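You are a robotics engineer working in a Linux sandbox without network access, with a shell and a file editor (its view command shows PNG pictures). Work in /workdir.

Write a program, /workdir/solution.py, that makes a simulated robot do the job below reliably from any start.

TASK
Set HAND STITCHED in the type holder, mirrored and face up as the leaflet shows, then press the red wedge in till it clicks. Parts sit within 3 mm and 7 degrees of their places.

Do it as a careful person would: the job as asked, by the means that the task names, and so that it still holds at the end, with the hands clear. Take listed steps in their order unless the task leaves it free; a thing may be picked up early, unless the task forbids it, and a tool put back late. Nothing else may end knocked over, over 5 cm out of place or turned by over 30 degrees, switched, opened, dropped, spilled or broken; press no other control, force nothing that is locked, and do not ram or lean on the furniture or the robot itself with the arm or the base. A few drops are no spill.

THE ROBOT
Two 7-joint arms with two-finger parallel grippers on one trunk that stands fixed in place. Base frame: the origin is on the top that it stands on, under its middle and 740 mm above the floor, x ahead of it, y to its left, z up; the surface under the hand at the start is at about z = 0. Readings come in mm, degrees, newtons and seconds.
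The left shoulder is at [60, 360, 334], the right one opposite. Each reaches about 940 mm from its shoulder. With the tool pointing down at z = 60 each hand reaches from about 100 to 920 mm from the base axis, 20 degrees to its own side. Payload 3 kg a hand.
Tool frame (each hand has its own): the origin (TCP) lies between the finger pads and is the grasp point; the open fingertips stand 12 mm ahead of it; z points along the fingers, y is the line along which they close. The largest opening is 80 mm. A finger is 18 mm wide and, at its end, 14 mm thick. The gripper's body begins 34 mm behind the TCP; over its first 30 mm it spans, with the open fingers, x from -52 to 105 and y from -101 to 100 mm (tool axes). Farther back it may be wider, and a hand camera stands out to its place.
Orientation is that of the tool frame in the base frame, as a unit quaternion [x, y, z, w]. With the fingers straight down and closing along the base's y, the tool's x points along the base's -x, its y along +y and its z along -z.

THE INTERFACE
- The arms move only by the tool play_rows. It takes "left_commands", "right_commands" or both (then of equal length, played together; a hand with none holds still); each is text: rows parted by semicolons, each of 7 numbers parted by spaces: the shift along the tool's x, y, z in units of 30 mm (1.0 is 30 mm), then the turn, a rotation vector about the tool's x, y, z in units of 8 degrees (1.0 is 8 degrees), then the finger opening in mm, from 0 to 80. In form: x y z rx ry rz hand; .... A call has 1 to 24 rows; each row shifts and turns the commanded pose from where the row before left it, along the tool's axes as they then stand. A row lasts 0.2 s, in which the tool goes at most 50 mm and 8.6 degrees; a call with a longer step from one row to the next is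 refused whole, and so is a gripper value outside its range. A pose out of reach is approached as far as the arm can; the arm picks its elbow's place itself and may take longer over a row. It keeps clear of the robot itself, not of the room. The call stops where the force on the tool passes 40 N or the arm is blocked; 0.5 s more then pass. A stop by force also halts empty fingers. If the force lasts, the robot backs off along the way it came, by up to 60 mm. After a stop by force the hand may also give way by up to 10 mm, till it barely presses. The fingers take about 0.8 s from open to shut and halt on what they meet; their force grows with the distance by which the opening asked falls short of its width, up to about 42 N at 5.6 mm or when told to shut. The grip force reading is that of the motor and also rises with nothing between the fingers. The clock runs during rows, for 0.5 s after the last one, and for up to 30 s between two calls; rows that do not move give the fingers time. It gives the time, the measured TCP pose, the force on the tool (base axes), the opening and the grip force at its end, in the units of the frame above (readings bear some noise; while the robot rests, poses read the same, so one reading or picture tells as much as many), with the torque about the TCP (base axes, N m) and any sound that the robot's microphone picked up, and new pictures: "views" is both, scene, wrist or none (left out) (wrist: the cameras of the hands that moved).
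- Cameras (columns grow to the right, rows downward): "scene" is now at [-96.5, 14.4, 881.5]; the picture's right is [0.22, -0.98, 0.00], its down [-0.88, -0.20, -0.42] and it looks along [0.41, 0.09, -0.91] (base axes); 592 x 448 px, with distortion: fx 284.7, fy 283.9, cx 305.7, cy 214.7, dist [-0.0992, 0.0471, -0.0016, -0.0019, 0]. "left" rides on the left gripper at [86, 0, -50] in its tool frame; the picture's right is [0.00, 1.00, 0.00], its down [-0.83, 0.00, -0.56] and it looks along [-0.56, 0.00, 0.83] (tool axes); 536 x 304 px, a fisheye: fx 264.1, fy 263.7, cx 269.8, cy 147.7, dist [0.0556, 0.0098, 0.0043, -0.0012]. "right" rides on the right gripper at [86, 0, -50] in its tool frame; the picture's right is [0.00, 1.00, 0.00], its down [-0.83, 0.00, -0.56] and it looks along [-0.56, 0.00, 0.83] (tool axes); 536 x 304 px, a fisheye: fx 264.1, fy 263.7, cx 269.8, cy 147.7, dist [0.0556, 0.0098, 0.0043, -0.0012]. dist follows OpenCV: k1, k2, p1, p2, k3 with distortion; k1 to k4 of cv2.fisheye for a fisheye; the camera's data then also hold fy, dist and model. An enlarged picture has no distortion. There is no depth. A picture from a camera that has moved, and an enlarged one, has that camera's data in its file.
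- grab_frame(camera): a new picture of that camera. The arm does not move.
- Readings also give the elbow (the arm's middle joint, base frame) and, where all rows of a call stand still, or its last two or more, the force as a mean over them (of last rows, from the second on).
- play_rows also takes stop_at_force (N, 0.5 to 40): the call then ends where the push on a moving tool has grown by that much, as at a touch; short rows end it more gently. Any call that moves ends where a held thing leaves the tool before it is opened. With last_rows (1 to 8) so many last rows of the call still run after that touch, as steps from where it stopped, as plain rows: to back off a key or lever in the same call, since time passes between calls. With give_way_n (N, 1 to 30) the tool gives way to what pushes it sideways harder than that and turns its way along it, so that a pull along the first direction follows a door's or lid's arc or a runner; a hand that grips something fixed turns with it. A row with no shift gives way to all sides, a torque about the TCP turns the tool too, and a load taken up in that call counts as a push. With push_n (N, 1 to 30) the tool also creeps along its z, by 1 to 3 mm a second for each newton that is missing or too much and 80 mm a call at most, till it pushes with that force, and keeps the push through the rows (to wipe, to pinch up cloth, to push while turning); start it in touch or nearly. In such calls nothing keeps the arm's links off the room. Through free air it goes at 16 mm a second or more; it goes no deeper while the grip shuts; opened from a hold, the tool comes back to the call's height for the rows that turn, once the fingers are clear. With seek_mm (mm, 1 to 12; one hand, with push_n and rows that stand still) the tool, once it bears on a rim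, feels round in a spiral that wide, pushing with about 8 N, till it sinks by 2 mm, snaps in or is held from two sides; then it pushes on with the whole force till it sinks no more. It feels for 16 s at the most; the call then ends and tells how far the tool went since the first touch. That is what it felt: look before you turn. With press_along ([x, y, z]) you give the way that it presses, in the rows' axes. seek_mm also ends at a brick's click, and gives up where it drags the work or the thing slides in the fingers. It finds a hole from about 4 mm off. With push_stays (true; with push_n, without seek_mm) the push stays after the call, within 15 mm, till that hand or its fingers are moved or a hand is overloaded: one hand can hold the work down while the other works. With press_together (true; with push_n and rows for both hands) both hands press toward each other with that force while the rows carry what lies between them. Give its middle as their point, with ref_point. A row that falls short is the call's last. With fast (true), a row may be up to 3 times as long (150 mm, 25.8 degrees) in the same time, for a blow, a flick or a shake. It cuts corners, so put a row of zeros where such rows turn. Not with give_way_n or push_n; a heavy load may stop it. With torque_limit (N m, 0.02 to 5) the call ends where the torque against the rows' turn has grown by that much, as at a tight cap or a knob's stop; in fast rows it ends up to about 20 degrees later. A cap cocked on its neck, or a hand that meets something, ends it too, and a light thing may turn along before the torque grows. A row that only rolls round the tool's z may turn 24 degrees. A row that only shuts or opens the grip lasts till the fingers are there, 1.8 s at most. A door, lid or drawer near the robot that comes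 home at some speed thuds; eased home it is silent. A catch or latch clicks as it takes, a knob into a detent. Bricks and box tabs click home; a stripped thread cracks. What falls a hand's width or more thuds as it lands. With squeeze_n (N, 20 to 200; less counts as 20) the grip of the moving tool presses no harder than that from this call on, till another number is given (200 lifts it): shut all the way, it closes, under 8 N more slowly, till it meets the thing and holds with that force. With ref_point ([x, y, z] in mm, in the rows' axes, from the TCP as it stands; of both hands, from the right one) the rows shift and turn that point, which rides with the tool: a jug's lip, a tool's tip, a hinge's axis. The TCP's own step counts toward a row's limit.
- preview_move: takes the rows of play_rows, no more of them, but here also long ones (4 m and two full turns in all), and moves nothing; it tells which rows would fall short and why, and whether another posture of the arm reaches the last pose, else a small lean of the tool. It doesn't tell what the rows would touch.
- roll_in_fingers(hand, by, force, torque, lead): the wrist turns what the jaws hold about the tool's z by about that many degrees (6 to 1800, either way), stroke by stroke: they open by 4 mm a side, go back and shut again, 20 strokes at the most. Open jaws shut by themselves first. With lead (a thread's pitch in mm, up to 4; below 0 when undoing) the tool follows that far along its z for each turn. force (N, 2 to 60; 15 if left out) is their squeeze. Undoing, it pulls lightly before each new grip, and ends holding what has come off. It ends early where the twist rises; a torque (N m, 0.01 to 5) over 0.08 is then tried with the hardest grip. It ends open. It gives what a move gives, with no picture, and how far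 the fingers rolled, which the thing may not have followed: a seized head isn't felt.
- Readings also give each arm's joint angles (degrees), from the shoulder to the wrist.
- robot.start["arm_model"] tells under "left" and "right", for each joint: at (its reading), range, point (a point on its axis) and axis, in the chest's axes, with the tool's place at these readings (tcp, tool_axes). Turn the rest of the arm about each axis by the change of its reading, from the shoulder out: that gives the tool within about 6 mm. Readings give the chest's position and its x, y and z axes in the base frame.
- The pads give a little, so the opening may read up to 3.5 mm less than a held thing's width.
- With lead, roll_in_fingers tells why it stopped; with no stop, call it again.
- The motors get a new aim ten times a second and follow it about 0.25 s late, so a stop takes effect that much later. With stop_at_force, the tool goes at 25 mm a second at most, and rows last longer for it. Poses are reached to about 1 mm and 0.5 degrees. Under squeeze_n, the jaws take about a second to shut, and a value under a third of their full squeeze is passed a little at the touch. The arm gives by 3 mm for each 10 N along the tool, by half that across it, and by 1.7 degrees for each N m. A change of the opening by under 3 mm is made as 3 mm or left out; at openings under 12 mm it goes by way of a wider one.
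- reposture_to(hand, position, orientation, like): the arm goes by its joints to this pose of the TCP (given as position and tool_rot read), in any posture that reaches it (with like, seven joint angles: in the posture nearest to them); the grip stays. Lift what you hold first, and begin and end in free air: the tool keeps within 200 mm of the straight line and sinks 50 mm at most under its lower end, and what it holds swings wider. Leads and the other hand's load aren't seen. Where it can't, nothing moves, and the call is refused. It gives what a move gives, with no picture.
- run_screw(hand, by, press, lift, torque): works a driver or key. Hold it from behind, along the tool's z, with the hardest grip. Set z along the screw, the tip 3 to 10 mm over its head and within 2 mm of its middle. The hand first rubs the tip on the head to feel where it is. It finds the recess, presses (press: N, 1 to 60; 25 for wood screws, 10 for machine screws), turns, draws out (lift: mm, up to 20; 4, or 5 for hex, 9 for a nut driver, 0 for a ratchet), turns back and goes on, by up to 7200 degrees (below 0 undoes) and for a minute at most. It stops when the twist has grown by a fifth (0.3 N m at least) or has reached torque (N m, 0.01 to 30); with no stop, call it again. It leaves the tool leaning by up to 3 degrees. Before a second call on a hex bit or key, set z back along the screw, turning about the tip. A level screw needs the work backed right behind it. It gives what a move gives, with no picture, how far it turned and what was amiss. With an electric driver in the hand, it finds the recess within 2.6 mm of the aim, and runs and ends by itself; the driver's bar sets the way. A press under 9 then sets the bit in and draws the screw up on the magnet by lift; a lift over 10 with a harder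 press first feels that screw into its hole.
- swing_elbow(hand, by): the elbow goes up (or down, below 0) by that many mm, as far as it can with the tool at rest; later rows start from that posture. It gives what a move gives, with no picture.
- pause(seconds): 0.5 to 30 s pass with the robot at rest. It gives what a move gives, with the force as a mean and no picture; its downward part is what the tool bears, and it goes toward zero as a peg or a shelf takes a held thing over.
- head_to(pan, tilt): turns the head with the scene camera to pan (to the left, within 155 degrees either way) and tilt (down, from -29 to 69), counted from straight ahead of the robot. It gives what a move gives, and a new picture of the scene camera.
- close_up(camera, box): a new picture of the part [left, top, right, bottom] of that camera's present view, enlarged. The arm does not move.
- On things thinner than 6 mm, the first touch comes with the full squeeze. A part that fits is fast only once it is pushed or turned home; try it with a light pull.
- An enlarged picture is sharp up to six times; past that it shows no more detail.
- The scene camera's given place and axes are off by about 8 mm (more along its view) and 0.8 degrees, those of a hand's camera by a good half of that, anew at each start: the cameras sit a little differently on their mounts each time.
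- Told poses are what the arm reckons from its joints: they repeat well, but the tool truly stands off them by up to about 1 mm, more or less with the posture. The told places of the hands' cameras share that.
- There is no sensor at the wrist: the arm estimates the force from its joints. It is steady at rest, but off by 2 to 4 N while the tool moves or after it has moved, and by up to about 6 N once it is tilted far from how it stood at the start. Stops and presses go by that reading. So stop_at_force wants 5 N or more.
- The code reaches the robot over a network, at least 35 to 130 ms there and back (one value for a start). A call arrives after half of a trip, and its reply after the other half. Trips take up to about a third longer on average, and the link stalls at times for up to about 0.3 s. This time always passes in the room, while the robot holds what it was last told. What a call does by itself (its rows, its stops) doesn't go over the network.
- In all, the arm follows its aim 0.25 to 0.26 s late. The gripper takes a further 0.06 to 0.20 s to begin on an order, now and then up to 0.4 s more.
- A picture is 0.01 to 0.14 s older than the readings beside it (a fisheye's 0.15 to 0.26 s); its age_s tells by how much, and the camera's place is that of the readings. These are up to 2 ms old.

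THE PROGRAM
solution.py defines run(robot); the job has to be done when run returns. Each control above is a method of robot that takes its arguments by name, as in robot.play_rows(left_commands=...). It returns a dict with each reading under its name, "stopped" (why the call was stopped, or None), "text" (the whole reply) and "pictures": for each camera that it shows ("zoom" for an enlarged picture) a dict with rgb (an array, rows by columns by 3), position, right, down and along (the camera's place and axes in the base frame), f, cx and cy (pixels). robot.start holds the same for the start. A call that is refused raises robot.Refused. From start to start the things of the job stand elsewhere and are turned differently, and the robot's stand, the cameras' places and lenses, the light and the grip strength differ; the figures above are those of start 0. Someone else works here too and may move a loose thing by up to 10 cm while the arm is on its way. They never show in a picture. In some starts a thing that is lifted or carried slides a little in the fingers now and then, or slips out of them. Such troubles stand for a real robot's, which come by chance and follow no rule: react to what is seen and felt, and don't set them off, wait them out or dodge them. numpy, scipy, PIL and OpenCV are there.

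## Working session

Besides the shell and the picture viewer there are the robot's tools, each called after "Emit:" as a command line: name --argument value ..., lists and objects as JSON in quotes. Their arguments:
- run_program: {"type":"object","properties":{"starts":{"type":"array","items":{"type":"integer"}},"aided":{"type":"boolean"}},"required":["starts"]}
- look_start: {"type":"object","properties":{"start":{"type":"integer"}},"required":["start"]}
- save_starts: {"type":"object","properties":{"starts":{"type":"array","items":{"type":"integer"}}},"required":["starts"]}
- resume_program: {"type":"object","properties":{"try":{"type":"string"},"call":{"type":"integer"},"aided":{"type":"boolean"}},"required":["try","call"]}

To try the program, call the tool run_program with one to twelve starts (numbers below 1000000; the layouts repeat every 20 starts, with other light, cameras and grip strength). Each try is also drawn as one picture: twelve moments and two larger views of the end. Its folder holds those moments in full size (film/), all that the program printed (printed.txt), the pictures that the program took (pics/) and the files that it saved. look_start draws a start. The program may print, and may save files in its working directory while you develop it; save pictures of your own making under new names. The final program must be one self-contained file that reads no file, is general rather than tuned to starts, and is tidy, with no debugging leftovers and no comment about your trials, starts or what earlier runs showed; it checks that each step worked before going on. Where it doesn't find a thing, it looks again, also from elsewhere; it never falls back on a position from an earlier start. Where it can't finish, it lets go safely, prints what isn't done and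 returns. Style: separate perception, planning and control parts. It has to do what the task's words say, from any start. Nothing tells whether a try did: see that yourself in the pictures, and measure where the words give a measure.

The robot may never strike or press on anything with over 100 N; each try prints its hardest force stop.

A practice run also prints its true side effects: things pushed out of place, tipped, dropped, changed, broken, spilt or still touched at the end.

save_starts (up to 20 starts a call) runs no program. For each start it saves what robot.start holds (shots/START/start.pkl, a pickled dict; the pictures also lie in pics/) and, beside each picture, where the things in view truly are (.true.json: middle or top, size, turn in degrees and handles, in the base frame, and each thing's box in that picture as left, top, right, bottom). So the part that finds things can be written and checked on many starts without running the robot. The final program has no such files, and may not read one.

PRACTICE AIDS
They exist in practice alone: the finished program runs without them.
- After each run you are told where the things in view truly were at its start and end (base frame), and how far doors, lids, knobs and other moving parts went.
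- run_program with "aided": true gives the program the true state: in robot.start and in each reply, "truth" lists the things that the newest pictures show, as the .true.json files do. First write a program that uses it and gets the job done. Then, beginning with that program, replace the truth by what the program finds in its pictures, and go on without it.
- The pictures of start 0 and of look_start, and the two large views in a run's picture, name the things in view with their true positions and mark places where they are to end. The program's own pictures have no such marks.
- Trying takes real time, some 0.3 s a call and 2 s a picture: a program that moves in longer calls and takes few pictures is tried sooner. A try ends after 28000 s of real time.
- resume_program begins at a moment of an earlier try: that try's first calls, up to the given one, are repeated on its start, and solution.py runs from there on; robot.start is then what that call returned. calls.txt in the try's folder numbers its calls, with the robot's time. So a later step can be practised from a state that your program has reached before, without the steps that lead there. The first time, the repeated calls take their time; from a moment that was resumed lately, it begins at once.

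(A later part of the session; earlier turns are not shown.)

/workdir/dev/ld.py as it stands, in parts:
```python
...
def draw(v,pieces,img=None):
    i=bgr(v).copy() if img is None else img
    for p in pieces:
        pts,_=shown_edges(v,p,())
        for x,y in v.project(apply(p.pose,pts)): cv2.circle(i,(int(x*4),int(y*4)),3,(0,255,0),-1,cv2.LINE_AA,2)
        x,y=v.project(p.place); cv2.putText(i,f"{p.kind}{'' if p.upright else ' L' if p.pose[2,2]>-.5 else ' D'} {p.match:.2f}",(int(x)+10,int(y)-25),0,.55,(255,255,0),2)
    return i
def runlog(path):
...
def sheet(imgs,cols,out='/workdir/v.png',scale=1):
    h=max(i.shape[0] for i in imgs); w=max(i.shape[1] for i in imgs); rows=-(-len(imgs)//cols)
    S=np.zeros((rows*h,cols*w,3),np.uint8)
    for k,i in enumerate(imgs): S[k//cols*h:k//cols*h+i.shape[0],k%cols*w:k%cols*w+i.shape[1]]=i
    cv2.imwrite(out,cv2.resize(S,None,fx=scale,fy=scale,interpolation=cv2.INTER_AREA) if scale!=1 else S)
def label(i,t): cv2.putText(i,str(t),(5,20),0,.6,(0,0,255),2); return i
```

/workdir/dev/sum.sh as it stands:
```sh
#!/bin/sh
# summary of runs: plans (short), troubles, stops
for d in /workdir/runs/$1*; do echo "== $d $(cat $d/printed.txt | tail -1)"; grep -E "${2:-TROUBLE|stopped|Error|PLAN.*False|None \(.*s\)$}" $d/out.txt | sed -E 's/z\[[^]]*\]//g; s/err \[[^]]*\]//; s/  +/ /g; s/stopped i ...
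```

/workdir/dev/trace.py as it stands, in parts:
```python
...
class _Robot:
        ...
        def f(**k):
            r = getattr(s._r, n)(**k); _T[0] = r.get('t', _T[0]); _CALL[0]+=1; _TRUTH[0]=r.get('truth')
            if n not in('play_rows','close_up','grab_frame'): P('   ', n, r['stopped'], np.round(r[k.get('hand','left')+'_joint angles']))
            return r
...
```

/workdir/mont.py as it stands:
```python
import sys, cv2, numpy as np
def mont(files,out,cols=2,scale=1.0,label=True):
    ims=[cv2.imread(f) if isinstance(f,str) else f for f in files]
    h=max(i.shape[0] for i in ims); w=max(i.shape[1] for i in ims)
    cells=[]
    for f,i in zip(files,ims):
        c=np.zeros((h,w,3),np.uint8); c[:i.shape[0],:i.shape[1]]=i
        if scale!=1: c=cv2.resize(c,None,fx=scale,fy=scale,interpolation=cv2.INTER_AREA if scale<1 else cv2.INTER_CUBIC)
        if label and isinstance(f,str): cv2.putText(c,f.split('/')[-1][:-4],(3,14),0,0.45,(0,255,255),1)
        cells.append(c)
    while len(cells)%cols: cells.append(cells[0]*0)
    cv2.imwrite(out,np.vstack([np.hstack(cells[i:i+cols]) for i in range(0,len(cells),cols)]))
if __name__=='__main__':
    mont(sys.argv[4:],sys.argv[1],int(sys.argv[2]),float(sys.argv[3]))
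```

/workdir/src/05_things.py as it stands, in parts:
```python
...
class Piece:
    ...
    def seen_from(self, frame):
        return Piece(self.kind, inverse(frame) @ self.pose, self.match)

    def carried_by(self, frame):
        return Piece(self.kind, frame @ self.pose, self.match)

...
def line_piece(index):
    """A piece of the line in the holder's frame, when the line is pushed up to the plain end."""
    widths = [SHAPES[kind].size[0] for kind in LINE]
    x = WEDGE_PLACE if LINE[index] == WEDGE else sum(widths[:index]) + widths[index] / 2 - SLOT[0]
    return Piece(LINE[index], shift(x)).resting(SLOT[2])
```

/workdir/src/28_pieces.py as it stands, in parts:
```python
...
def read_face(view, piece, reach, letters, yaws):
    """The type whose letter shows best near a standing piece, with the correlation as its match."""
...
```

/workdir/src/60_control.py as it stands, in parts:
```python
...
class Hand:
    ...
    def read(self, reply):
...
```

Emit:
run_program --starts '[120,121,122,123,124,125,126,127,128,129]' --aided true

```text
start 120: the program ran to its end; ended at 634 s after 410 calls; force stops 0; side effects: none; picture: runs/022_start120/film.png
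truly, at the start (base frame, mm): type holder middle [320.0, -8.0, 13.0], turned -1.0 degrees; letter e type middle [345.0, -255.0, 17.0], turned -90.0 degrees; letter i type middle [345.0, -155.0, 17.0], turned -96.0 degrees; spacer block middle [279.0, 367.0, 15.0], turned -80.0 degrees; letter d type middle [337.0, 271.0, 17.0], turned -82.0 degrees; letter a type middle [287.0, 267.0, 17.0], turned -80.0 degrees; letter h type middle [329.0, 370.0, 17.0], turned -80.0 degrees; spacer block middle [333.0, 321.0, 15.0], turned 3.0 degrees; type leaflet middle [593.0, 57.0, 133.0], turned -92.0 degrees; letter p type middle [283.0, 317.0, 17.0], turned -90.0 degrees; first type case middle [283.0, 317.0, 5.0], turned -86.0 degrees
truly, at the end (base frame, mm): type holder middle [320.0, -8.0, 13.0], turned -1.0 degrees; spacer block middle [219.0, -7.0, 26.0], turned 179.0 degrees; letter d type middle [230.0, 363.0, 17.0], turned -84.0 degrees; letter e type middle [245.0, -7.0, 28.0], turned -1.0 degrees; letter h type middle [260.0, -7.0, 28.0], turned -1.0 degrees; letter c type middle [274.0, -8.0, 28.0], turned -2.0 degrees; letter t type middle [288.0, -8.0, 28.0], turned -2.0 degrees; letter i type middle [300.0, -8.0, 28.0], turned 179.0 degrees; letter t type middle [233.0, 313.0, 17.0], turned -86.0 degrees; letter s type middle [245.0, -155.0, 17.0], turned -88.0 degrees; spacer block middle [279.0, 367.0, 15.0], turned -80.0 degrees; letter d type middle [231.0, -7.0, 28.0], turned -1.0 degrees; letter n type middle [237.0, 263.0, 17.0], turned 97.0 degrees; letter a type middle [287.0, 267.0, 17.0], turned -80.0 degrees; letter h type middle [329.0, 370.0, 17.0], turned -80.0 degrees; spacer block middle [333.0, 321.0, 15.0], turned 3.0 degrees
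Not done: the right arm finds no way. 7 of 16 parts were last seen in place; the wedge is not locked.

start 121: the program ran to its end; ended at 1393 s after 834 calls; force stops 0; side effects: none; picture: runs/022_start121/film.png
truly, at the start (base frame, mm): type holder middle [309.0, 96.0, 13.0], turned 161.0 degrees; spacer block middle [294.0, -154.0, 15.0], turned -87.0 degrees; letter d type middle [233.0, 434.0, 17.0], turned -89.0 degrees; letter e type middle [344.0, -154.0, 17.0], turned -90.0 degrees; letter h type middle [244.0, -154.0, 17.0], turned 92.0 degrees; letter c type middle [334.0, -123.0, 17.0], turned 29.0 degrees; letter t type middle [294.0, -54.0, 17.0], turned -95.0 degrees; letter i type middle [333.0, -55.0, 17.0], turned 130.0 degrees; letter t type middle [233.0, 384.0, 17.0], turned -91.0 degrees; letter s type middle [244.0, -54.0, 17.0], turned -88.0 degrees; spacer block middle [283.0, 434.0, 15.0], turned -85.0 degrees; letter d type middle [333.0, 334.0, 17.0], turned -87.0 degrees; letter n type middle [233.0, 334.0, 17.0], turned 92.0 degrees; letter a type middle [283.0, 334.0, 17.0], turned -85.0 degrees; letter h type middle [333.0, 434.0, 17.0], turned -85.0 degrees; spacer block middle [333.0, 384.0, 15.0], turned -2.0 degrees
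truly, at the end (base frame, mm): type holder middle [309.0, 96.0, 13.0], turned 161.0 degrees; spacer block middle [405.0, 63.0, 26.0], turned -19.0 degrees; letter d type middle [282.0, 106.0, 28.0], turned 161.0 degrees; letter e type middle [380.0, 72.0, 28.0], turned 161.0 degrees; letter h type middle [367.0, 76.0, 28.0], turned 161.0 degrees; letter c type middle [354.0, 81.0, 28.0], turned 161.0 degrees; letter t type middle [340.0, 85.0, 28.0], turned 161.0 degrees; letter i type middle [329.0, 89.0, 28.0], turned 161.0 degrees; letter t type middle [319.0, 93.0, 28.0], turned 161.0 degrees; letter s type middle [305.0, 97.0, 28.0], turned 161.0 degrees; spacer block middle [230.0, 124.0, 26.0], turned 161.0 degrees; letter d type middle [393.0, 67.0, 28.0], turned 161.0 degrees; letter n type middle [269.0, 110.0, 28.0], turned 161.0 degrees; letter a type middle [255.0, 115.0, 28.0], turned 161.0 degrees; letter h type middle [242.0, 120.0, 28.0], turned -19.0 degrees; spacer block middle [294.0, 102.0, 26.0], turned -19.0 degrees
The line is set and the wedge has clicked in.

start 122: the program ran to its end; ended at 691 s after 459 calls; force stops 0; side effects: none; picture: runs/022_start122/film.png
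truly, at the start (base frame, mm): type holder middle [278.0, 81.0, 13.0], turned -174.0 degrees; spacer block middle [295.0, -268.0, 15.0], turned -86.0 degrees; letter d type middle [243.0, 345.0, 17.0], turned -97.0 degrees; letter e type middle [345.0, -267.0, 17.0], turned -89.0 degrees; letter h type middle [245.0, -269.0, 17.0], turned 93.0 degrees; letter c type middle [344.0, -217.0, 17.0], turned -84.0 degrees; letter t type middle [292.0, -168.0, 17.0], turned -94.0 degrees; letter i type middle [349.0, -186.0, 17.0], turned -122.0 degrees; letter s type middle [242.0, -169.0, 17.0], turned -86.0 degrees; spacer block middle [292.0, 337.0, 15.0], turned -93.0 degrees; letter d type middle [327.0, 231.0, 17.0], turned -95.0 degrees; letter a type middle [277.0, 239.0, 17.0], turned -93.0 degrees; letter h type middle [342.0, 330.0, 17.0], turned -93.0 degrees; spacer block middle [334.0, 280.0, 15.0], turned -10.0 degrees; locking wedge middle [244.0, -219.0, 19.0], turned 86.0 degrees; type leaflet middle [584.0, 30.0, 133.0], turned -97.0 degrees
truly, at the end (base frame, mm): type holder middle [278.0, 81.0, 13.0], turned -174.0 degrees; spacer block middle [295.0, -268.0, 15.0], turned -86.0 degrees; letter d type middle [243.0, 345.0, 17.0], turned -97.0 degrees; letter e type middle [353.0, 89.0, 28.0], turned -174.0 degrees; letter h type middle [245.0, -269.0, 17.0], turned 93.0 degrees; letter c type middle [325.0, 86.0, 28.0], turned -174.0 degrees; letter t type middle [311.0, 85.0, 28.0], turned -174.0 degrees; letter i type middle [300.0, 84.0, 28.0], turned -174.0 degrees; letter t type middle [235.0, 296.0, 17.0], turned -99.0 degrees; letter s type middle [242.0, -169.0, 17.0], turned -86.0 degrees; spacer block middle [292.0, 337.0, 15.0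], turned -93.0 degrees; letter d type middle [367.0, 91.0, 28.0], turned -174.0 degrees; letter n type middle [228.0, 246.0, 17.0], turned 84.0 degrees; letter a type middle [277.0, 239.0, 17.0], turned -93.0 degrees; letter h type middle [339.0, 88.0, 28.0], turned 6.0 degrees; spacer block middle [380.0, 92.0, 26.0], turned 6.0 degrees
Not done: the right arm finds no way. 7 of 16 parts were last seen in place; the wedge is not locked.

start 123: the program ran to its end; ended at 1940 s after 1178 calls; force stops 0; side effects: none; picture: runs/022_start123/film.png
truly, at the start (base frame, mm): type holder middle [316.0, 93.0, 13.0], turned 6.0 degrees; spacer block middle [297.0, -269.0, 15.0], turned -80.0 degrees; letter d type middle [255.0, 378.0, 17.0], turned -88.0 degrees; letter e type middle [366.0, -273.0, 17.0], turned 168.0 degrees; letter h type middle [247.0, -276.0, 17.0], turned 100.0 degrees; letter c type middle [321.0, -219.0, 17.0], turned 163.0 degrees; letter t type middle [283.0, -170.0, 17.0], turned -87.0 degrees; letter i type middle [254.0, -194.0, 17.0], turned -6.0 degrees; letter t type middle [255.0, 328.0, 17.0], turned -90.0 degrees; letter s type middle [363.0, -240.0, 17.0], turned -23.0 degrees; spacer block middle [305.0, 377.0, 15.0], turned -84.0 degrees; letter d type middle [354.0, 277.0, 17.0], turned -86.0 degrees; letter n type middle [254.0, 278.0, 17.0], turned 93.0 degrees; letter a type middle [304.0, 277.0, 17.0], turned -84.0 degrees; letter h type middle [355.0, 377.0, 17.0], turned -84.0 degrees; spacer block middle [355.0, 327.0, 15.0], turned -1.0 degrees
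truly, at the end (base frame, mm): type holder middle [316.0, 93.0, 13.0], turned 6.0 degrees; spacer block middle [332.0, 94.0, 26.0], turned -174.0 degrees; letter d type middle [344.0, 96.0, 28.0], turned 6.0 degrees; letter e type middle [241.0, 85.0, 28.0], turned 6.0 degrees; letter h type middle [255.0, 87.0, 28.0], turned 6.0 degrees; letter c type middle [269.0, 88.0, 28.0], turned 6.0 degrees; letter t type middle [283.0, 90.0, 28.0], turned 6.0 degrees; letter i type middle [294.0, 91.0, 28.0], turned 6.0 degrees; letter t type middle [306.0, 91.0, 28.0], turned 6.0 degrees; letter s type middle [320.0, 93.0, 28.0], turned 6.0 degrees; spacer block middle [215.0, 83.0, 26.0], turned 6.0 degrees; letter d type middle [227.0, 84.0, 28.0], turned 6.0 degrees; letter n type middle [358.0, 97.0, 28.0], turned -174.0 degrees; letter a type middle [372.0, 98.0, 28.0], turned 6.0 degrees; letter h type middle [386.0, 100.0, 28.0], turned 6.0 degrees; spacer block middle [399.0, 101.0, 26.0], turned 6.0 degrees
The line is set and the wedge has clicked in.

start 124: the program ran to its end; ended at 696 s after 472 calls; force stops 0; side effects: none; picture: runs/022_start124/film.png
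truly, at the start (base frame, mm): type holder middle [301.0, 115.0, 13.0], turned 147.0 degrees; spacer block middle [296.0, -226.0, 15.0], turned -63.0 degrees; letter d type middle [246.0, 403.0, 17.0], turned -85.0 degrees; letter e type middle [339.0, -212.0, 17.0], turned -93.0 degrees; letter h type middle [264.0, -198.0, 17.0], turned 79.0 degrees; letter c type middle [354.0, -176.0, 17.0], turned 173.0 degrees; letter t type middle [294.0, -110.0, 17.0], turned -98.0 degrees; letter i type middle [366.0, -135.0, 17.0], turned -108.0 degrees; letter t type middle [249.0, 353.0, 17.0], turned -87.0 degrees; letter s type middle [244.0, -108.0, 17.0], turned -91.0 degrees; spacer block middle [296.0, 406.0, 15.0], turned -81.0 degrees; letter d type middle [352.0, 309.0, 17.0], turned -83.0 degrees; letter n type middle [252.0, 303.0, 17.0], turned 96.0 degrees; letter a type middle [302.0, 306.0, 17.0], turned -81.0 degrees; letter h type middle [346.0, 409.0, 17.0], turned -81.0 degrees; spacer block middle [349.0, 359.0, 15.0], turned 2.0 degrees
truly, at the end (base frame, mm): type holder middle [301.0, 115.0, 13.0], turned 147.0 degrees; spacer block middle [287.0, 124.0, 26.0], turned 147.0 degrees; letter d type middle [246.0, 403.0, 17.0], turned -85.0 degrees; letter e type middle [364.0, 74.0, 28.0], turned 147.0 degrees; letter h type middle [352.0, 82.0, 28.0], turned 147.0 degrees; letter c type middle [341.0, 89.0, 28.0], turned 147.0 degrees; letter t type middle [329.0, 97.0, 28.0], turned 147.0 degrees; letter i type middle [319.0, 103.0, 28.0], turned -33.0 degrees; letter t type middle [310.0, 110.0, 28.0], turned 147.0 degrees; letter s type middle [298.0, 117.0, 28.0], turned 147.0 degrees; spacer block middle [296.0, 406.0, 15.0], turned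 -81.0 degrees; letter d type middle [376.0, 66.0, 28.0], turned 147.0 degrees; letter n type middle [252.0, 303.0, 17.0], turned 96.0 degrees; letter a type middle [302.0, 306.0, 17.0], turned -81.0 degrees; letter h type middle [346.0, 409.0, 17.0], turned -81.0 degrees; spacer block middle [386.0, 59.0, 26.0], turned -33.0 degrees
Not done: the right arm finds no way. 10 of 16 parts were last seen in place; the wedge is not locked.

start 125: the program ran to its end; ended at 1444 s after 839 calls; force stops 0; side effects: none; picture: runs/022_start125/film.png
truly, at the start (base frame, mm): type holder middle [261.0, 127.0, 13.0], turned -60.0 degrees; spacer block middle [295.0, -205.0, 15.0], turned -87.0 degrees; letter d type middle [260.0, 409.0, 17.0], turned -89.0 degrees; letter e type middle [369.0, -227.0, 17.0], turned -20.0 degrees; letter h type middle [245.0, -205.0, 17.0], turned 92.0 degrees; letter c type middle [342.0, -171.0, 17.0], turned -59.0 degrees; letter t type middle [293.0, -121.0, 17.0], turned 39.0 degrees; letter i type middle [345.0, -105.0, 17.0], turned -96.0 degrees; letter t type middle [259.0, 359.0, 17.0], turned -91.0 degrees; letter s type middle [245.0, -105.0, 17.0], turned -88.0 degrees; spacer block middle [310.0, 408.0, 15.0], turned -85.0 degrees; letter d type middle [358.0, 308.0, 17.0], turned -87.0 degrees; letter n type middle [258.0, 309.0, 17.0], turned 92.0 degrees; letter a type middle [308.0, 308.0, 17.0], turned -85.0 degrees; letter h type middle [360.0, 408.0, 17.0], turned -85.0 degrees; spacer block middle [359.0, 358.0, 15.0], turned -2.0 degrees
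truly, at the end (base frame, mm): type holder middle [261.0, 127.0, 13.0], turned -60.0 degrees; spacer block middle [269.0, 113.0, 26.0], turned -59.0 degrees; letter d type middle [260.0, 409.0, 17.0], turned -89.0 degrees; letter e type middle [222.0, 192.0, 28.0], turned -60.0 degrees; letter h type middle [245.0, -205.0, 17.0], turned 92.0 degrees; letter c type middle [237.0, 168.0, 28.0], turned -60.0 degrees; letter t type middle [243.0, 156.0, 28.0], turned -60.0 degrees; letter i type middle [249.0, 146.0, 28.0], turned -60.0 degrees; letter t type middle [255.0, 136.0, 28.0], turned -60.0 degrees; letter s type middle [262.0, 124.0, 28.0], turned -60.0 degrees; spacer block middle [310.0, 408.0, 15.0], turned -85.0 degrees; letter d type middle [215.0, 204.0, 28.0], turned -60.0 degrees; letter n type middle [258.0, 309.0, 17.0], turned 92.0 degrees; letter a type middle [308.0, 308.0, 17.0], turned -85.0 degrees; letter h type middle [229.0, 180.0, 28.0], turned -60.0 degrees; spacer block middle [209.0, 215.0, 26.0], turned -60.0 degrees
Not done: the right arm finds no way. 10 of 16 parts were last seen in place; the wedge is not locked.

start 126: the program ran to its end; ended at 619 s after 417 calls; force stops 0; side effects: none; picture: runs/022_start126/film.png
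truly, at the start (base frame, mm): type holder middle [255.0, 30.0, 13.0], turned -134.0 degrees; spacer block middle [295.0, -255.0, 15.0], turned -87.0 degrees; letter e type middle [357.0, -274.0, 17.0], turned -6.0 degrees; letter c type middle [328.0, -190.0, 17.0], turned -40.0 degrees; letter t type middle [295.0, -155.0, 17.0], turned -95.0 degrees; letter i type middle [357.0, -193.0, 17.0], turned 3.0 degrees; letter d type middle [350.0, 273.0, 17.0], turned -81.0 degrees; spacer block middle [346.0, 322.0, 15.0], turned 4.0 degrees; type leaflet middle [582.0, 99.0, 133.0], turned -96.0 degrees; letter l type middle [295.0, -205.0, 17.0], turned -86.0 degrees; second type case middle [295.0, -205.0, 5.0], turned -90.0 degrees; first type case middle [296.0, 318.0, 5.0], turned -84.0 degrees
truly, at the end (base frame, mm): type holder middle [255.0, 30.0, 13.0], turned -134.0 degrees; spacer block middle [295.0, -255.0, 15.0], turned -87.0 degrees; letter d type middle [241.0, 362.0, 17.0], turned -83.0 degrees; letter e type middle [307.0, 85.0, 28.0], turned -134.0 degrees; letter h type middle [298.0, 74.0, 28.0], turned 46.0 degrees; letter c type middle [288.0, 64.0, 28.0], turned -134.0 degrees; letter t type middle [278.0, 54.0, 28.0], turned -134.0 degrees; letter i type middle [269.0, 45.0, 28.0], turned 46.0 degrees; letter t type middle [246.0, 313.0, 17.0], turned -85.0 degrees; letter s type middle [245.0, -155.0, 17.0], turned -88.0 degrees; spacer block middle [326.0, 104.0, 26.0], turned -134.0 degrees; letter d type middle [317.0, 95.0, 28.0], turned -134.0 degrees; letter n type middle [251.0, 263.0, 17.0], turned 98.0 degrees; letter a type middle [301.0, 268.0, 17.0], turned -79.0 degrees; letter h type middle [341.0, 372.0, 17.0], turned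 -79.0 degrees; spacer block middle [346.0, 322.0, 15.0], turned 4.0 degrees
Not done: the right arm finds no way. 7 of 16 parts were last seen in place; the wedge is not locked.

start 127: the program ran to its end; ended at 556 s after 353 calls; force stops 0; side effects: none; picture: runs/022_start127/film.png
truly, at the start (base frame, mm): type holder middle [314.0, 131.0, 13.0], turned 166.0 degrees; spacer block middle [292.0, -256.0, 15.0], turned -94.0 degrees; letter d type middle [265.0, 368.0, 17.0], turned -93.0 degrees; letter e type middle [342.0, -262.0, 17.0], turned -97.0 degrees; letter h type middle [261.0, -232.0, 17.0], turned -23.0 degrees; letter c type middle [348.0, -212.0, 17.0], turned -92.0 degrees; letter t type middle [304.0, -157.0, 17.0], turned -102.0 degrees; letter i type middle [341.0, -173.0, 17.0], turned 53.0 degrees; letter t type middle [261.0, 318.0, 17.0], turned -95.0 degrees; letter s type middle [254.0, -151.0, 17.0], turned -94.0 degrees; spacer block middle [315.0, 364.0, 15.0], turned -89.0 degrees; letter d type middle [356.0, 260.0, 17.0], turned -91.0 degrees; letter n type middle [257.0, 268.0, 17.0], turned 88.0 degrees; letter a type middle [306.0, 264.0, 17.0], turned -89.0 degrees; letter h type middle [365.0, 360.0, 17.0], turned -89.0 degrees; spacer block middle [360.0, 310.0, 15.0], turned -6.0 degrees
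truly, at the end (base frame, mm): type holder middle [314.0, 131.0, 13.0], turned 166.0 degrees; spacer block middle [233.0, 150.0, 26.0], turned -14.0 degrees; letter d type middle [286.0, 137.0, 28.0], turned 167.0 degrees; letter e type middle [387.0, 113.0, 28.0], turned 166.0 degrees; letter h type middle [374.0, 116.0, 28.0], turned 166.0 degrees; letter c type middle [360.0, 120.0, 28.0], turned 166.0 degrees; letter t type middle [324.0, 128.0, 28.0], turned 167.0 degrees; letter i type middle [336.0, 126.0, 28.0], turned 167.0 degrees; letter t type middle [347.0, 123.0, 28.0], turned 166.0 degrees; letter s type middle [311.0, 132.0, 28.0], turned 167.0 degrees; spacer block middle [299.0, 134.0, 26.0], turned -13.0 degrees; letter d type middle [401.0, 110.0, 28.0], turned 166.0 degrees; letter n type middle [273.0, 141.0, 28.0], turned 167.0 degrees; letter a type middle [259.0, 144.0, 28.0], turned 167.0 degrees; letter h type middle [246.0, 147.0, 28.0], turned -13.0 degrees; spacer block middle [413.0, 107.0, 26.0], turned 166.0 degrees
The line is set and the wedge has clicked in.

start 128: the program ran to its end; ended at 1416 s after 803 calls; force stops 0; side effects: none; picture: runs/022_start128/film.png
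truly, at the start (base frame, mm): type holder middle [297.0, -25.0, 13.0], turned 15.0 degrees; letter e type middle [345.0, -255.0, 17.0], turned -90.0 degrees; letter c type middle [366.0, -223.0, 17.0], turned -111.0 degrees; letter i type middle [345.0, -155.0, 17.0], turned -96.0 degrees; spacer block middle [290.0, 346.0, 15.0], turned -84.0 degrees; letter d type middle [340.0, 246.0, 17.0], turned -86.0 degrees; letter a type middle [290.0, 246.0, 17.0], turned -84.0 degrees; letter h type middle [340.0, 346.0, 17.0], turned -84.0 degrees; spacer block middle [340.0, 296.0, 15.0], turned -1.0 degrees; type leaflet middle [592.0, 40.0, 133.0], turned -88.0 degrees; letter p type middle [290.0, 296.0, 17.0], turned -94.0 degrees; first type case middle [290.0, 296.0, 5.0], turned -90.0 degrees; second type case middle [295.0, -205.0, 5.0], turned -90.0 degrees
truly, at the end (base frame, mm): type holder middle [297.0, -25.0, 13.0], turned 15.0 degrees; spacer block middle [199.0, -51.0, 26.0], turned -165.0 degrees; letter d type middle [240.0, 346.0, 17.0], turned -88.0 degrees; letter e type middle [224.0, -44.0, 28.0], turned 15.0 degrees; letter h type middle [238.0, -41.0, 28.0], turned 15.0 degrees; letter c type middle [255.0, -39.0, 29.0], turned 105.0 degrees; letter t type middle [295.0, -155.0, 17.0], turned -95.0 degrees; letter i type middle [345.0, -155.0, 17.0], turned -96.0 degrees; letter t type middle [240.0, 296.0, 17.0], turned -90.0 degrees; letter s type middle [245.0, -155.0, 17.0], turned -88.0 degrees; spacer block middle [290.0, 346.0, 15.0], turned -84.0 degrees; letter d type middle [211.0, -48.0, 28.0], turned 15.0 degrees; letter n type middle [240.0, 246.0, 17.0], turned 93.0 degrees; letter a type middle [290.0, 246.0, 17.0],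 turned -84.0 degrees; letter h type middle [340.0, 346.0, 17.0], turned -84.0 degrees; spacer block middle [340.0, 296.0, 15.0], turned -1.0 degrees
Not done: the left arm finds no way. 4 of 16 parts were last seen in place; the wedge is not locked.

start 129: the program ran to its end; ended at 960 s after 598 calls; force stops 0; side effects: none; picture: runs/022_start129/film.png
truly, at the start (base frame, mm): type holder middle [339.0, 65.0, 13.0], turned -153.0 degrees; letter e type middle [345.0, -255.0, 17.0], turned -90.0 degrees; letter i type middle [345.0, -155.0, 17.0], turned -96.0 degrees; spacer block middle [287.0, 335.0, 15.0], turned -81.0 degrees; letter d type middle [342.0, 237.0, 17.0], turned -83.0 degrees; letter a type middle [292.0, 235.0, 17.0], turned -81.0 degrees; letter h type middle [337.0, 337.0, 17.0], turned -81.0 degrees; spacer block middle [339.0, 287.0, 15.0], turned 2.0 degrees; type leaflet middle [599.0, 1.0, 133.0], turned -91.0 degrees; letter p type middle [289.0, 285.0, 17.0], turned -91.0 degrees; first type case middle [289.0, 285.0, 5.0], turned -87.0 degrees; second type case middle [295.0, -205.0, 5.0], turned -90.0 degrees; blue t-shirt middle [303.0, 586.0, 34.0], its own corners (two of the hem, then the upper outer ends) [[191.0, 620.0, 9.0], [298.0, 528.0, 6.0], [312.0, 543.0, 18.0], [264.0, 661.0, 5.0]], the middle of its top edge [366.0, 557.0, 9.0], 19% lying open; shallow basket middle [295.0, 578.0, 35.0], turned -90.0 degrees
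truly, at the end (base frame, mm): type holder middle [339.0, 65.0, 13.0], turned -153.0 degrees; spacer block middle [295.0, -255.0, 15.0], turned -87.0 degrees; letter d type middle [237.0, 332.0, 17.0], turned -85.0 degrees; letter e type middle [406.0, 100.0, 28.0], turned -153.0 degrees; letter h type middle [393.0, 94.0, 28.0], turned 27.0 degrees; letter c type middle [381.0, 87.0, 28.0], turned -153.0 degrees; letter t type middle [369.0, 81.0, 28.0], turned -153.0 degrees; letter i type middle [358.0, 75.0, 28.0], turned -152.0 degrees; letter t type middle [239.0, 282.0, 17.0], turned -88.0 degrees; letter s type middle [245.0, -155.0, 17.0], turned -88.0 degrees; spacer block middle [430.0, 112.0, 26.0], turned -153.0 degrees; letter d type middle [418.0, 106.0, 28.0], turned -153.0 degrees; letter n type middle [242.0, 232.0, 17.0], turned 96.0 degrees; letter a type middle [292.0, 235.0, 17.0], turned -81.0 degrees; letter h type middle [337.0, 337.0, 17.0], turned -81.0 degrees; spacer block middle [339.0, 287.0, 15.0], turned 2.0 degrees
Not done: the right arm finds no way. 7 of 16 parts were last seen in place; the wedge is not locked.
```

```bash
cd /workdir && for d in runs/022*; do echo $d $(grep TROUBLE $d/out.txt | sed -E 's/.*TROUBLE//' | sort | uniq -c | tr '\n' ';'); done; grep -B3 -m3 "TROUBLE" runs/022_start120/out.txt | sed -E 's/z\[[^]]*\]//g; s/err \[[^]]*\]//; s/  +/ /g' | cut -c1-200; grep -B3 -m2 "finds no way" runs/022_start128/out.txt | sed -E 's/z\[[^]]*\]//g; s/err \[[^]]*\]//; s/  +/ /g' | cut -c1-200
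```

```text
runs/022_start120 9 the right arm finds no way;
runs/022_start121 1 the left arm finds no way; 7 the right arm finds no way; 1 the type H is not where it was;
runs/022_start122 9 the right arm finds no way; 1 the type C is not where it was;
runs/022_start123 3 a piece slipped out of the fingers; 1 the fingers met something beside the type C; 7 the holder is not where it was; 4 the right arm finds no way; 2 the type A is not where it was; 1 the wedge is not in its place;
runs/022_start124 9 the right arm finds no way;
runs/022_start125 12 the right arm finds no way;
runs/022_start126 9 the right arm finds no way;
runs/022_start127 1 the right arm finds no way;
runs/022_start128 3 a piece slipped out of the fingers; 8 the holder is not where it was; 1 the left arm finds no way; 1 the type E is not where it was;
runs/022_start129 1 a piece slipped out of the fingers; 9 the right arm finds no way;
 228.4 #140 PLAN 7 Carry(2.21 right <T [232.6 313.7 15.8] h-85.8 m0.93> [[232.6 313.7 27. ] h-175.8 l-0.0] -> [[310. 160. 22.] h154.2 l-0.0] False) (0.8s)
 230.8 #141 move left [[303.8 -8. 200. ] h178.6 l-0.2] 2 F [ 0.6 1.1 -0.9] gap 24.2 q [ 32 -6 24 147 4 38 -128] 
 234.6 #142 reposture_to None [ -1. -38. 0. 120. 0. 97. -0.]
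 234.6 #142 TROUBLE the right arm finds no way
--
 277.2 #174 find_pieces v49 => (<H [327.7 371.3 15.8] h100.4 m0.92>, <T [232.6 313.5 15.8] h-85.6 m0.94>, <A [286.2 268. 15.8] h-78.9 m0.85>, <P [282.3 317.5 15.8] h-89.8 m0.93>, <N [236.8 263.9 15.8]
 277.2 #174 PLAN 7 Carry(2.21 right <T [232.6 313.5 15.8] h-85.6 m0.94> [[232.6 313.5 27. ] h-175.6 l-0.0] -> [[310. 160. 22.] h154.4 l-0.0] False) (0.8s)
 285.5 #175 reposture_to None [ -1. -38. 0. 120. 0. 98. -0.]
 285.5 #175 TROUBLE the right arm finds no way
--
 329.2 #207 find_pieces v58 => (<H [327.9 371.2 15.8] h100.3 m0.90>, <A [286.3 268.1 15.8] h-79.2 m0.87>, <P [282.3 317.5 15.8] h-89.5 m0.90>, <T [232.8 313.6 15.8] h-84.5 m0.89>, <N [236.9 264. 15.8]
 329.2 #207 PLAN 7 Carry(2.82 right <T [232.8 313.6 15.8] h-84.5 m0.89> [[232.8 313.6 27. ] h-174.5 l-0.0] -> [[270. 160. 22.] h125.5 l-0.0] False) (0.8s)
 337.1 #208 reposture_to None [ -1. -38. 0. 120. 0. 98. -0.]
 337.1 #208 TROUBLE the right arm finds no way
1410.3 #798 find_set v212 2 nominal -75.0 => <E [-73.5 -0. 26.8] h0.0 m0.93> (0.0s)
1410.3 #798 find_set v212 3 nominal -61.0 => <H [-59.5 0.5 26.8] h0.0 m0.96> (0.0s)
1413.5 #799 reposture_to None [ -1. -38. 1. 120. 0. 98. -0.]
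1413.5 #799 TROUBLE the left arm finds no way
```

```bash
cd /workdir && for s in 128 123; do dev/sum.sh 022_start$s "TROUBLE|PLAN|locate" 170 | sed -E 's/\(v[0-9, v]*\)//; s/ +\[/ [/g' | cut -c1-150 | head -42; done
```

```text
== /workdir/runs/022_start128 Not done: the left arm finds no way. 4 of 16 parts were last seen in place; the wedge is not locked.
 61.6 #44 locate  red [ 248.6 -188.2 23. ] => <# [ 248. -188. 12.3] h57.8 m0.88> (2.7s)
 74.0 #49 PLAN 0 Carry(0.52 left <_ [ 295.3 -254.4 14.9] h93.6 m0.85> [[ 295.3 -254.4 28. ] h-86.4 l-0.0] -> [[198.6 -50.1 39. ] h-165.3 l-0.0] True) 
 102.1 #64 PLAN 1 Carry(1.44 right <D [340.5 246.9 15.8] h-84.6 m0.86> [[340.8 244.2 28. ] h95.4 l-0.0] -> [[214.1 -47.1 39. ] h-165.6 l-0.0] True) (0
 130.4 #80 PLAN 2 Carry(0.68 left <E [ 345. -254.4 15.8] h-89.8 m0.91> [[ 345. -257.1 28. ] h-89.8 l-0.0] -> [[227.7 -43.1 39. ] h14.8 l-0.0] True) (0
 150.7 #91 TROUBLE the holder is not where it was
 214.6 #131 locate  red [ 248.6 -187.9 23. ] => <# [ 248.1 -188.2 12.3] h56.1 m0.88> (2.5s)
 227.4 #136 PLAN 2 Carry(0.69 left <E [ 345.5 -254.6 15.8] h-90.2 m0.91> [[ 345.4 -257.3 28. ] h-90.2 l-0.0] -> [[226.3 -42.8 39. ] h14.6 l-0.0] True)
 249.1 #146 TROUBLE the holder is not where it was
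 308.6 #185 locate  red [ 248.4 -187.7 23. ] => <# [ 247.9 -188. 11.7] h54.0 m0.88> (2.9s)
 322.8 #190 PLAN 2 Carry(1.30 left <E [ 345.6 -253.9 15.8] h-90.4 m0.90> [[ 345.6 -256.6 28. ] h89.6 l-0.0] -> [[226.5 -43. 39. ] h-165.4 l-0.0] True)
 335.2 #194 TROUBLE the type E is not where it was
 398.6 #230 locate  red [ 248.6 -187.8 23. ] => <# [ 248.2 -187.9 11.9] h49.8 m0.90> (2.8s)
 414.4 #235 PLAN 2 Carry(3.95 left <E [ 328.5 -196.3 15.8] h-89.7 m0.89> [[ 328.5 -196.3 27. ] h-179.7 l-0.0] -> [[370. 100. 22.] h-119.7 l-0.0] False
 435.3 #243 TROUBLE a piece slipped out of the fingers
 488.9 #278 locate  red [ 247.7 -188.1 23. ] => <# [ 247.9 -188. 11.8] h133.4 m0.91> (2.3s)
 507.1 #285 locate  brass [ 334.6 -131.5 23. ] => <? [ 334.9 -131.3 13.7] h96.4 m0.87> (5.2s)
 522.1 #290 PLAN 2 Carry(3.88 left <? [ 334.9 -131.3 13.7] h96.4 m0.87> [[ 336.2 -136.2 22.1] h-83.6 l-0.0] -> [[332.3 76.9 16. ] h-53.6 l-7.7] False)
 572.3 #315 locate  brass [330.1 79.3 18. ] => <? [330.9 79.5 7.2] h126.3 m0.96> (4.7s)
 572.3 #315 PLAN 2 Carry(0.79 right <? [330.9 79.5 7.2] h126.3 m0.96> [[324.3 88.6 17.6] h126.3 l45.0] -> [[298.3 80.9 24.5] h-173.7 l-35.0] False) (0
 611.7 #330 PLAN 2 Carry(2.23 right <E [291.2 81.5 10.8] h6.4 m0.76> [[293.9 81.8 23. ] h6.4 l-0.0] -> [[226.3 -43.5 39. ] h14.7 l-0.0] True) (0.1s)
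 636.3 #345 PLAN 3 Carry(0.52 left <H [ 244.7 -254.6 15.8] h92.2 m0.95> [[ 244.6 -251.9 28. ] h-87.8 l-0.0] -> [[241.6 -39.6 39. ] h-164.7 l-0.0] True
 663.9 #361 PLAN 4 Carry(0.61 left <C [ 364.9 -222.7 15.7] h-110.3 m0.81> [[ 364. -225.2 28. ] h-110.3 l-0.0] -> [[256.3 -36. 39. ] h14.4 l-0.0] True)
 677.0 #369 TROUBLE the holder is not where it was
 741.9 #409 locate  red [ 248.3 -187.8 23. ] => <# [ 248.1 -188.1 12.4] h-46.3 m0.87> (2.7s)
 754.4 #414 PLAN 4 Carry(0.62 left <C [ 365.5 -222. 15.7] h-110.5 m0.83> [[ 364.6 -224.5 28. ] h-110.5 l-0.0] -> [[254.2 -36.1 39. ] h14.9 l-0.0] True
 778.1 #424 TROUBLE the holder is not where it was
 841.6 #464 locate  red [ 248.6 -187.8 23. ] => <# [ 248. -188. 12.3] h-46.3 m0.85> (2.9s)
 852.8 #469 PLAN 4 Carry(0.92 left <C [ 366.2 -221.8 15.7] h-110.9 m0.83> [[ 365.3 -224.3 28. ] h-110.9 l-0.0] -> [[255. -36.2 39. ] h14.9 l-0.0] True
 872.1 #479 TROUBLE the holder is not where it was
 932.8 #518 locate  red [ 248.6 -187.5 23. ] => <# [ 248.2 -188. 11.8] h-46.2 m0.89> (2.5s)
 944.8 #523 PLAN 4 Carry(1.34 left <C [ 365.8 -221.5 15.7] h-111.0 m0.83> [[ 364.8 -224. 28. ] h-111.0 l-0.0] -> [[253.6 -36. 39. ] h14.7 l-0.0] True)
 964.5 #531 TROUBLE a piece slipped out of the fingers
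1017.2 #567 locate  red [ 248.8 -188. 23. ] => <# [ 248.1 -188. 12.3] h-46.6 m0.88> (2.6s)
1029.0 #572 PLAN 4 Carry(5.28 left <C [ 334.4 -169. 15.8] h-81.1 m0.84> [[ 335.2 -173.9 27. ] h-81.1 l-0.0] -> [[414.7 98.2 22. ] h-21.1 l-0.0] False)
1062.8 #588 PLAN 4 Carry(1.97 left <C [410.1 99.1 10.7] h-21.9 m0.76> [[412.6 98.1 23. ] h-21.9 l-0.0] -> [[253.7 -36. 39. ] h14.6 l-0.0] True) (0.1s)
1077.5 #598 TROUBLE the holder is not where it was
1143.6 #640 locate  red [ 248.7 -188.1 23. ] => <# [ 248. -188. 12.1] h53.4 m0.88> (2.7s)
1167.4 #649 PLAN 4 Carry(1.31 left <C [410.1 99.3 10.7] h-21.3 m0.81> [[412.6 98.3 23. ] h-21.3 l-0.0] -> [[254.5 -36.1 39. ] h14.7 l-0.0] True) (0.1s
1182.2 #659 TROUBLE the holder is not where it was
1245.3 #698 locate  red [ 248.3 -187.3 23. ] => <# [ 248.2 -188.3 11.7] h51.9 m0.88> (2.6s)
1269.0 #707 PLAN 4 Carry(3.53 right <C [410.3 99. 10.7] h-20.9 m0.83> [[412.8 98.1 23. ] h-20.9 l-0.0] -> [[253.2 -36.1 39. ] h14.7 l-0.0] True) (0.9s
== /workdir/runs/022_start123 The line is set and the wedge has clicked in.
 54.6 #40 PLAN 0 Carry(1.48 right <_ [303.3 378. 14.9] h97.0 m0.88> [[303.3 378. 28. ] h97.0 l-0.0] -> [[215. 83.5 39. ] h-174.4 l-0.0] True) (0.2s)
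 82.8 #55 PLAN 1 Carry(0.42 right <D [353.3 278.1 15.8] h-85.9 m0.93> [[353.5 275.4 28. ] h94.1 l-0.0] -> [[229.3 85.1 39. ] h-174.3 l-0.0] True) (0.1
 104.3 #68 PLAN 2 Carry(2.29 left <E [ 366.5 -272.3 15.7] h167.7 m0.92> [[ 366.5 -272.3 27. ] h-102.3 l-0.0] -> [[390. -60. 22.] h-102.3 l-0.0] False)
 135.2 #85 PLAN 2 Carry(0.67 right <E [388.9 -60.9 10.8] h167.3 m0.73> [[386.3 -60.3 23. ] h-12.7 l-0.0] -> [[244.3 86.3 39. ] h-174.4 l-0.0] True) (0
 162.8 #101 PLAN 3 Carry(1.76 left <H [ 248.4 -275.6 15.8] h-81.6 m0.86> [[ 248. -273. 28.] h-81.6 l-0.0] -> [[258.6 88. 39. ] h-174.0 l-0.0] True) (0
 192.5 #117 PLAN 4 Carry(1.61 left <C [ 322. -218.2 15.7] h164.0 m0.83> [[ 319.4 -217.5 28. ] h-16.0 l-0.0] -> [[273.3 88.4 39. ] h-174.5 l-0.0] True)
 200.9 #121 TROUBLE the fingers met something beside the type C
 249.1 #154 PLAN 4 Carry(3.75 left <C [ 322.1 -218.1 15.7] h163.8 m0.82> [[ 317.3 -216.7 27. ] h163.8 l-0.0] -> [[386.4 -63.5 22. ] h-136.2 l-0.0] Fal
 269.2 #162 TROUBLE a piece slipped out of the fingers
 334.4 #204 locate  brass [ 346.8 -141.4 23. ] => <? [ 346.5 -140.9 12.5] h-144.3 m0.96> (4.9s)
 334.4 #204 PLAN 4 Carry(4.62 left <? [ 346.5 -140.9 12.5] h-144.3 m0.96> [[ 346.5 -140.9 23.1] h-144.3 l-0.0] -> [[350. -19.9 17.6] h-84.3 l-0.3] Fal
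 381.2 #225 locate  brass [349.8 -20.5 18. ] => <? [350.2 -20.3 7.4] h-84.5 m0.88> (4.8s)
 381.2 #225 PLAN 4 Carry(0.76 left <? [350.2 -20.3 7.4] h-84.5 m0.88> [[351.3 -31.5 17.8] h-84.5 l45.0] -> [[317.6 -23.4 24.5] h155.5 l-35.0] False) (
 420.3 #240 PLAN 4 Carry(1.11 right <C [310.5 -21. 10.8] h154.7 m0.69> [[308.1 -19.9 23. ] h154.7 l-0.0] -> [[271.4 89.3 39. ] h5.6 l-0.0] True) (0.1s
 438.8 #250 TROUBLE the holder is not where it was
 501.8 #291 PLAN 4 Carry(1.57 right <C [312.3 -20. 10.7] h155.9 m0.82> [[309.9 -18.9 23. ] h-24.1 l-0.0] -> [[272. 89.4 39. ] h-174.4 l-0.0] True) (0.
 529.8 #307 PLAN 5 Carry(1.45 left <T [ 342.5 -194.4 15.8] h-88.6 m0.88> [[ 342.6 -197.1 28. ] h-88.6 l-0.0] -> [[286. 90.2 39. ] h5.6 l-0.0] True) (0
 548.2 #318 TROUBLE the holder is not where it was
 605.0 #355 PLAN 5 Carry(1.46 left <T [ 342.5 -194.9 15.8] h-88.2 m0.91> [[ 342.6 -197.6 28. ] h-88.2 l-0.0] -> [[285.9 90.5 39. ] h5.6 l-0.0] True) (
 623.0 #365 TROUBLE the holder is not where it was
 677.9 #402 PLAN 5 Carry(1.75 left <T [ 341.9 -194.9 15.8] h-87.9 m0.90> [[ 342. -197.6 28. ] h-87.9 l-0.0] -> [[285.9 90.7 39. ] h5.6 l-0.0] True) (0
 694.4 #412 TROUBLE the holder is not where it was
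 749.6 #449 PLAN 5 Carry(2.40 left <T [ 340.7 -195.7 15.8] h-89.2 m0.91> [[ 340.7 -198.4 28. ] h-89.2 l-0.0] -> [[286.1 90.4 39. ] h5.6 l-0.0] True) (
 767.0 #459 TROUBLE the holder is not where it was
 821.0 #496 PLAN 5 Carry(2.78 left <T [ 342.7 -195.3 15.8] h-88.3 m0.88> [[ 342.8 -198. 28. ] h-88.3 l-0.0] -> [[286. 90.5 39. ] h5.7 l-0.0] True) (0.
 836.2 #503 TROUBLE a piece slipped out of the fingers
 884.1 #536 PLAN 5 Carry(2.42 left <T [ 341.3 -197.3 15.8] h-90.8 m0.90> [[ 341.2 -200. 28. ] h-90.8 l-0.0] -> [[285.7 90.5 39. ] h5.6 l-0.0] True) (0
 902.4 #546 TROUBLE the holder is not where it was
 959.9 #584 PLAN 5 Carry(3.46 left <T [ 342.8 -195.8 15.8] h-91.6 m0.87> [[ 342.7 -198.4 28. ] h-91.6 l-0.0] -> [[285.8 90.5 39. ] h5.6 l-0.0] True) (
 978.3 #594 TROUBLE the holder is not where it was
1034.2 #631 PLAN 5 Carry(3.08 right <T [ 341.9 -196.7 15.8] h-90.6 m0.90> [[ 341.9 -199.4 28. ] h89.4 l-0.0] -> [[285.8 90.7 39. ] h-174.4 l-0.0] True
1065.7 #646 PLAN 6 Carry(2.34 left <I [ 254.1 -195.1 15.8] h-7.6 m0.86> [[ 254.1 -195.1 27. ] h-97.6 l-0.0] -> [[330. -60. 22.] h-97.6 l-0.0] False) (
1096.8 #663 PLAN 6 Carry(0.76 right <I [329.7 -59.2 10.8] h172.1 m0.76> [[334.9 -59.9 23. ] h172.1 l-0.0] -> [[299.8 91.5 39. ] h-174.4 l-0.0] True) (
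1121.4 #678 PLAN 7 Carry(3.01 right <T [253.7 327.9 15.8] h-90.1 m0.89> [[253.7 326.4 26.8] h179.9 l-0.0] -> [[290. 180. 22.] h149.9 l-0.0] False) (0.
1146.6 #692 PLAN 7 Carry(0.38 right <T [291.2 180.6 10.8] h-120.1 m0.87> [[289.9 178.3 23. ] h59.9 l-0.0] -> [[308.7 92.6 39. ] h-174.4 l-0.0] True) (
1173.2 #707 PLAN 8 Carry(1.10 left <S [ 361.5 -240.6 15.7] h-22.5 m0.94> [[ 364. -241.6 28. ] h157.5 l-0.0] -> [[322.7 94.2 39. ] h-174.4 l-0.0] True)
1200.6 #723 PLAN 9 Carry(0.91 left <_ [ 296.1 -269.2 14.9] h100.9 m0.78> [[ 295.4 -265.1 28. ] h-79.1 l-0.0] -> [[336.7 94.5 39. ] h-174.6 l-0.0] True
1222.0 #736 PLAN 10 Carry(4.69 right <D [253.6 377.7 15.8] h-88.5 m0.84> [[253.7 376.2 26.8] h-178.5 l-0.0] -> [[330. 180. 22.] h151.5 l-0.0] False) (
1228.0 #738 TROUBLE the right arm finds no way
1271.2 #770 PLAN 10 Carry(4.69 right <D [253.6 377.5 15.8] h-88.0 m0.85> [[253.7 376. 26.8] h-178.0 l-0.0] -> [[330. 180. 22.] h152.0 l-0.0] False) (0
1278.8 #771 TROUBLE the right arm finds no way
```

```bash
cd /workdir && for s in 128 123; do grep -B5 "TROUBLE the holder is not" runs/022_start$s/out.txt | grep -E "fit_holder|find_set" | sed -E 's/z\[[^]]*\]//g; s/err \[[^]]*\]//; s/  +/ /g' | cut -c1-200 | head -12; done
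```

```text
 150.7 #91 fit_holder (v26) [[297.6 -24.6 0. ] h14.8 l0.0] => ([[298. -24.7 0. ] h14.8 l0.0], 0.55) (0.0s)
 150.7 #91 find_set v26 1 nominal -89.0 => None (0.0s)
 249.1 #146 fit_holder (v41) [[296.2 -24.6 0. ] h14.6 l0.0] => ([[298. -25.1 0. ] h14.5 l0.0], 0.53) (0.0s)
 249.1 #146 find_set v41 1 nominal -89.0 => None (0.0s)
 677.0 #369 fit_holder (v100) [[299.2 -25. 0. ] h14.4 l0.0] => ([[299.1 -24.7 0. ] h14.5 l0.0], 0.46) (0.0s)
 677.0 #369 find_set v100 3 nominal -61.0 => None (0.0s)
 778.1 #424 fit_holder (v115) [[297.1 -24.7 0. ] h14.9 l0.0] => ([[297.1 -25. 0. ] h14.5 l0.0], 0.44) (0.0s)
 778.1 #424 find_set v115 3 nominal -61.0 => None (0.0s)
 872.1 #479 fit_holder (v130) [[297.8 -24.7 0. ] h14.9 l0.0] => ([[297.8 -25. 0. ] h14.5 l0.0], 0.49) (0.0s)
 872.1 #479 find_set v130 3 nominal -61.0 => None (0.0s)
1077.5 #598 fit_holder (v160) [[296.6 -24.8 0. ] h14.6 l0.0] => ([[296.7 -25.2 0. ] h14.6 l0.0], 0.47) (0.0s)
1077.5 #598 find_set v160 3 nominal -61.0 => None (0.0s)
 438.8 #250 fit_holder (v63) [[315.5 93.6 0. ] h5.6 l0.0] => ([[315.5 93.4 0. ] h5.9 l0.0], 0.43) (0.0s)
 438.8 #250 find_set v63 3 nominal -61.0 => None (0.0s)
 548.2 #318 fit_holder (v80) [[316.2 93.2 0. ] h5.6 l0.0] => ([[316.2 92.8 0. ] h5.4 l0.0], 0.32) (0.0s)
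 548.2 #318 find_set v80 4 nominal -47.0 => None (0.0s)
 623.0 #365 fit_holder (v92) [[316. 93.4 0. ] h5.6 l0.0] => ([[316.1 92.5 0. ] h5.4 l0.0], 0.39) (0.0s)
 623.0 #365 find_set v92 4 nominal -47.0 => None (0.0s)
 694.4 #412 fit_holder (v104) [[316. 93.6 0. ] h5.6 l0.0] => ([[316.1 92.6 0. ] h5.5 l0.0], 0.37) (0.0s)
 694.4 #412 find_set v104 4 nominal -47.0 => None (0.0s)
 767.0 #459 fit_holder (v116) [[316.3 93.4 0. ] h5.6 l0.0] => ([[316.4 92.5 0. ] h5.3 l0.0], 0.37) (0.0s)
 767.0 #459 find_set v116 4 nominal -47.0 => None (0.0s)
 902.4 #546 fit_holder (v138) [[315.9 93.5 0. ] h5.6 l0.0] => ([[316. 92.4 0. ] h5.3 l0.0], 0.32) (0.0s)
 902.4 #546 find_set v138 4 nominal -47.0 => None (0.0s)
```

```bash
cd /workdir && cat > dev/t_x.py <<'E'
exec(open('/workdir/dev/ld.py').read())
ims=[]
for run,ns in (('022_start128',(26,100,160)),('022_start123',(63,80,116))):
    L,V=runlog(run)
    for n,a,r in L:
        if n=='find_set' and a[0].n in ns:
            v,h,i=a; p=line_piece(i).carried_by(h); f=read_face(v,p,5.0,p.kind,(0.0,)); print(v.n,f.match,f.seen_from(h).place,p.seen_from(h).place)
            ims.append(label(draw(v,[p]),f'{run[-3:]} v{v.n} {f.match:.2f}'))
sheet(ims,3,scale=.8)
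E
python dev/t_x.py
```

```text
26 0.5012422800064087 [-88.5    0.    26.75] [-89.     0.    26.75]
100 0.4511840045452118 [-62.5    0.    26.75] [-61.     0.    26.75]
160 0.3464331030845642 [-60.     0.    26.75] [-61.     0.    26.75]
63 0.0823177918791771 [-57.     0.5   26.75] [-61.     0.    26.75]
80 0.3568660616874695 [-46.5   -0.5   26.75] [-47.    -0.    26.75]
116 0.3702754080295563 [-46.5   -0.5   26.75] [-47.     0.    26.75]
```

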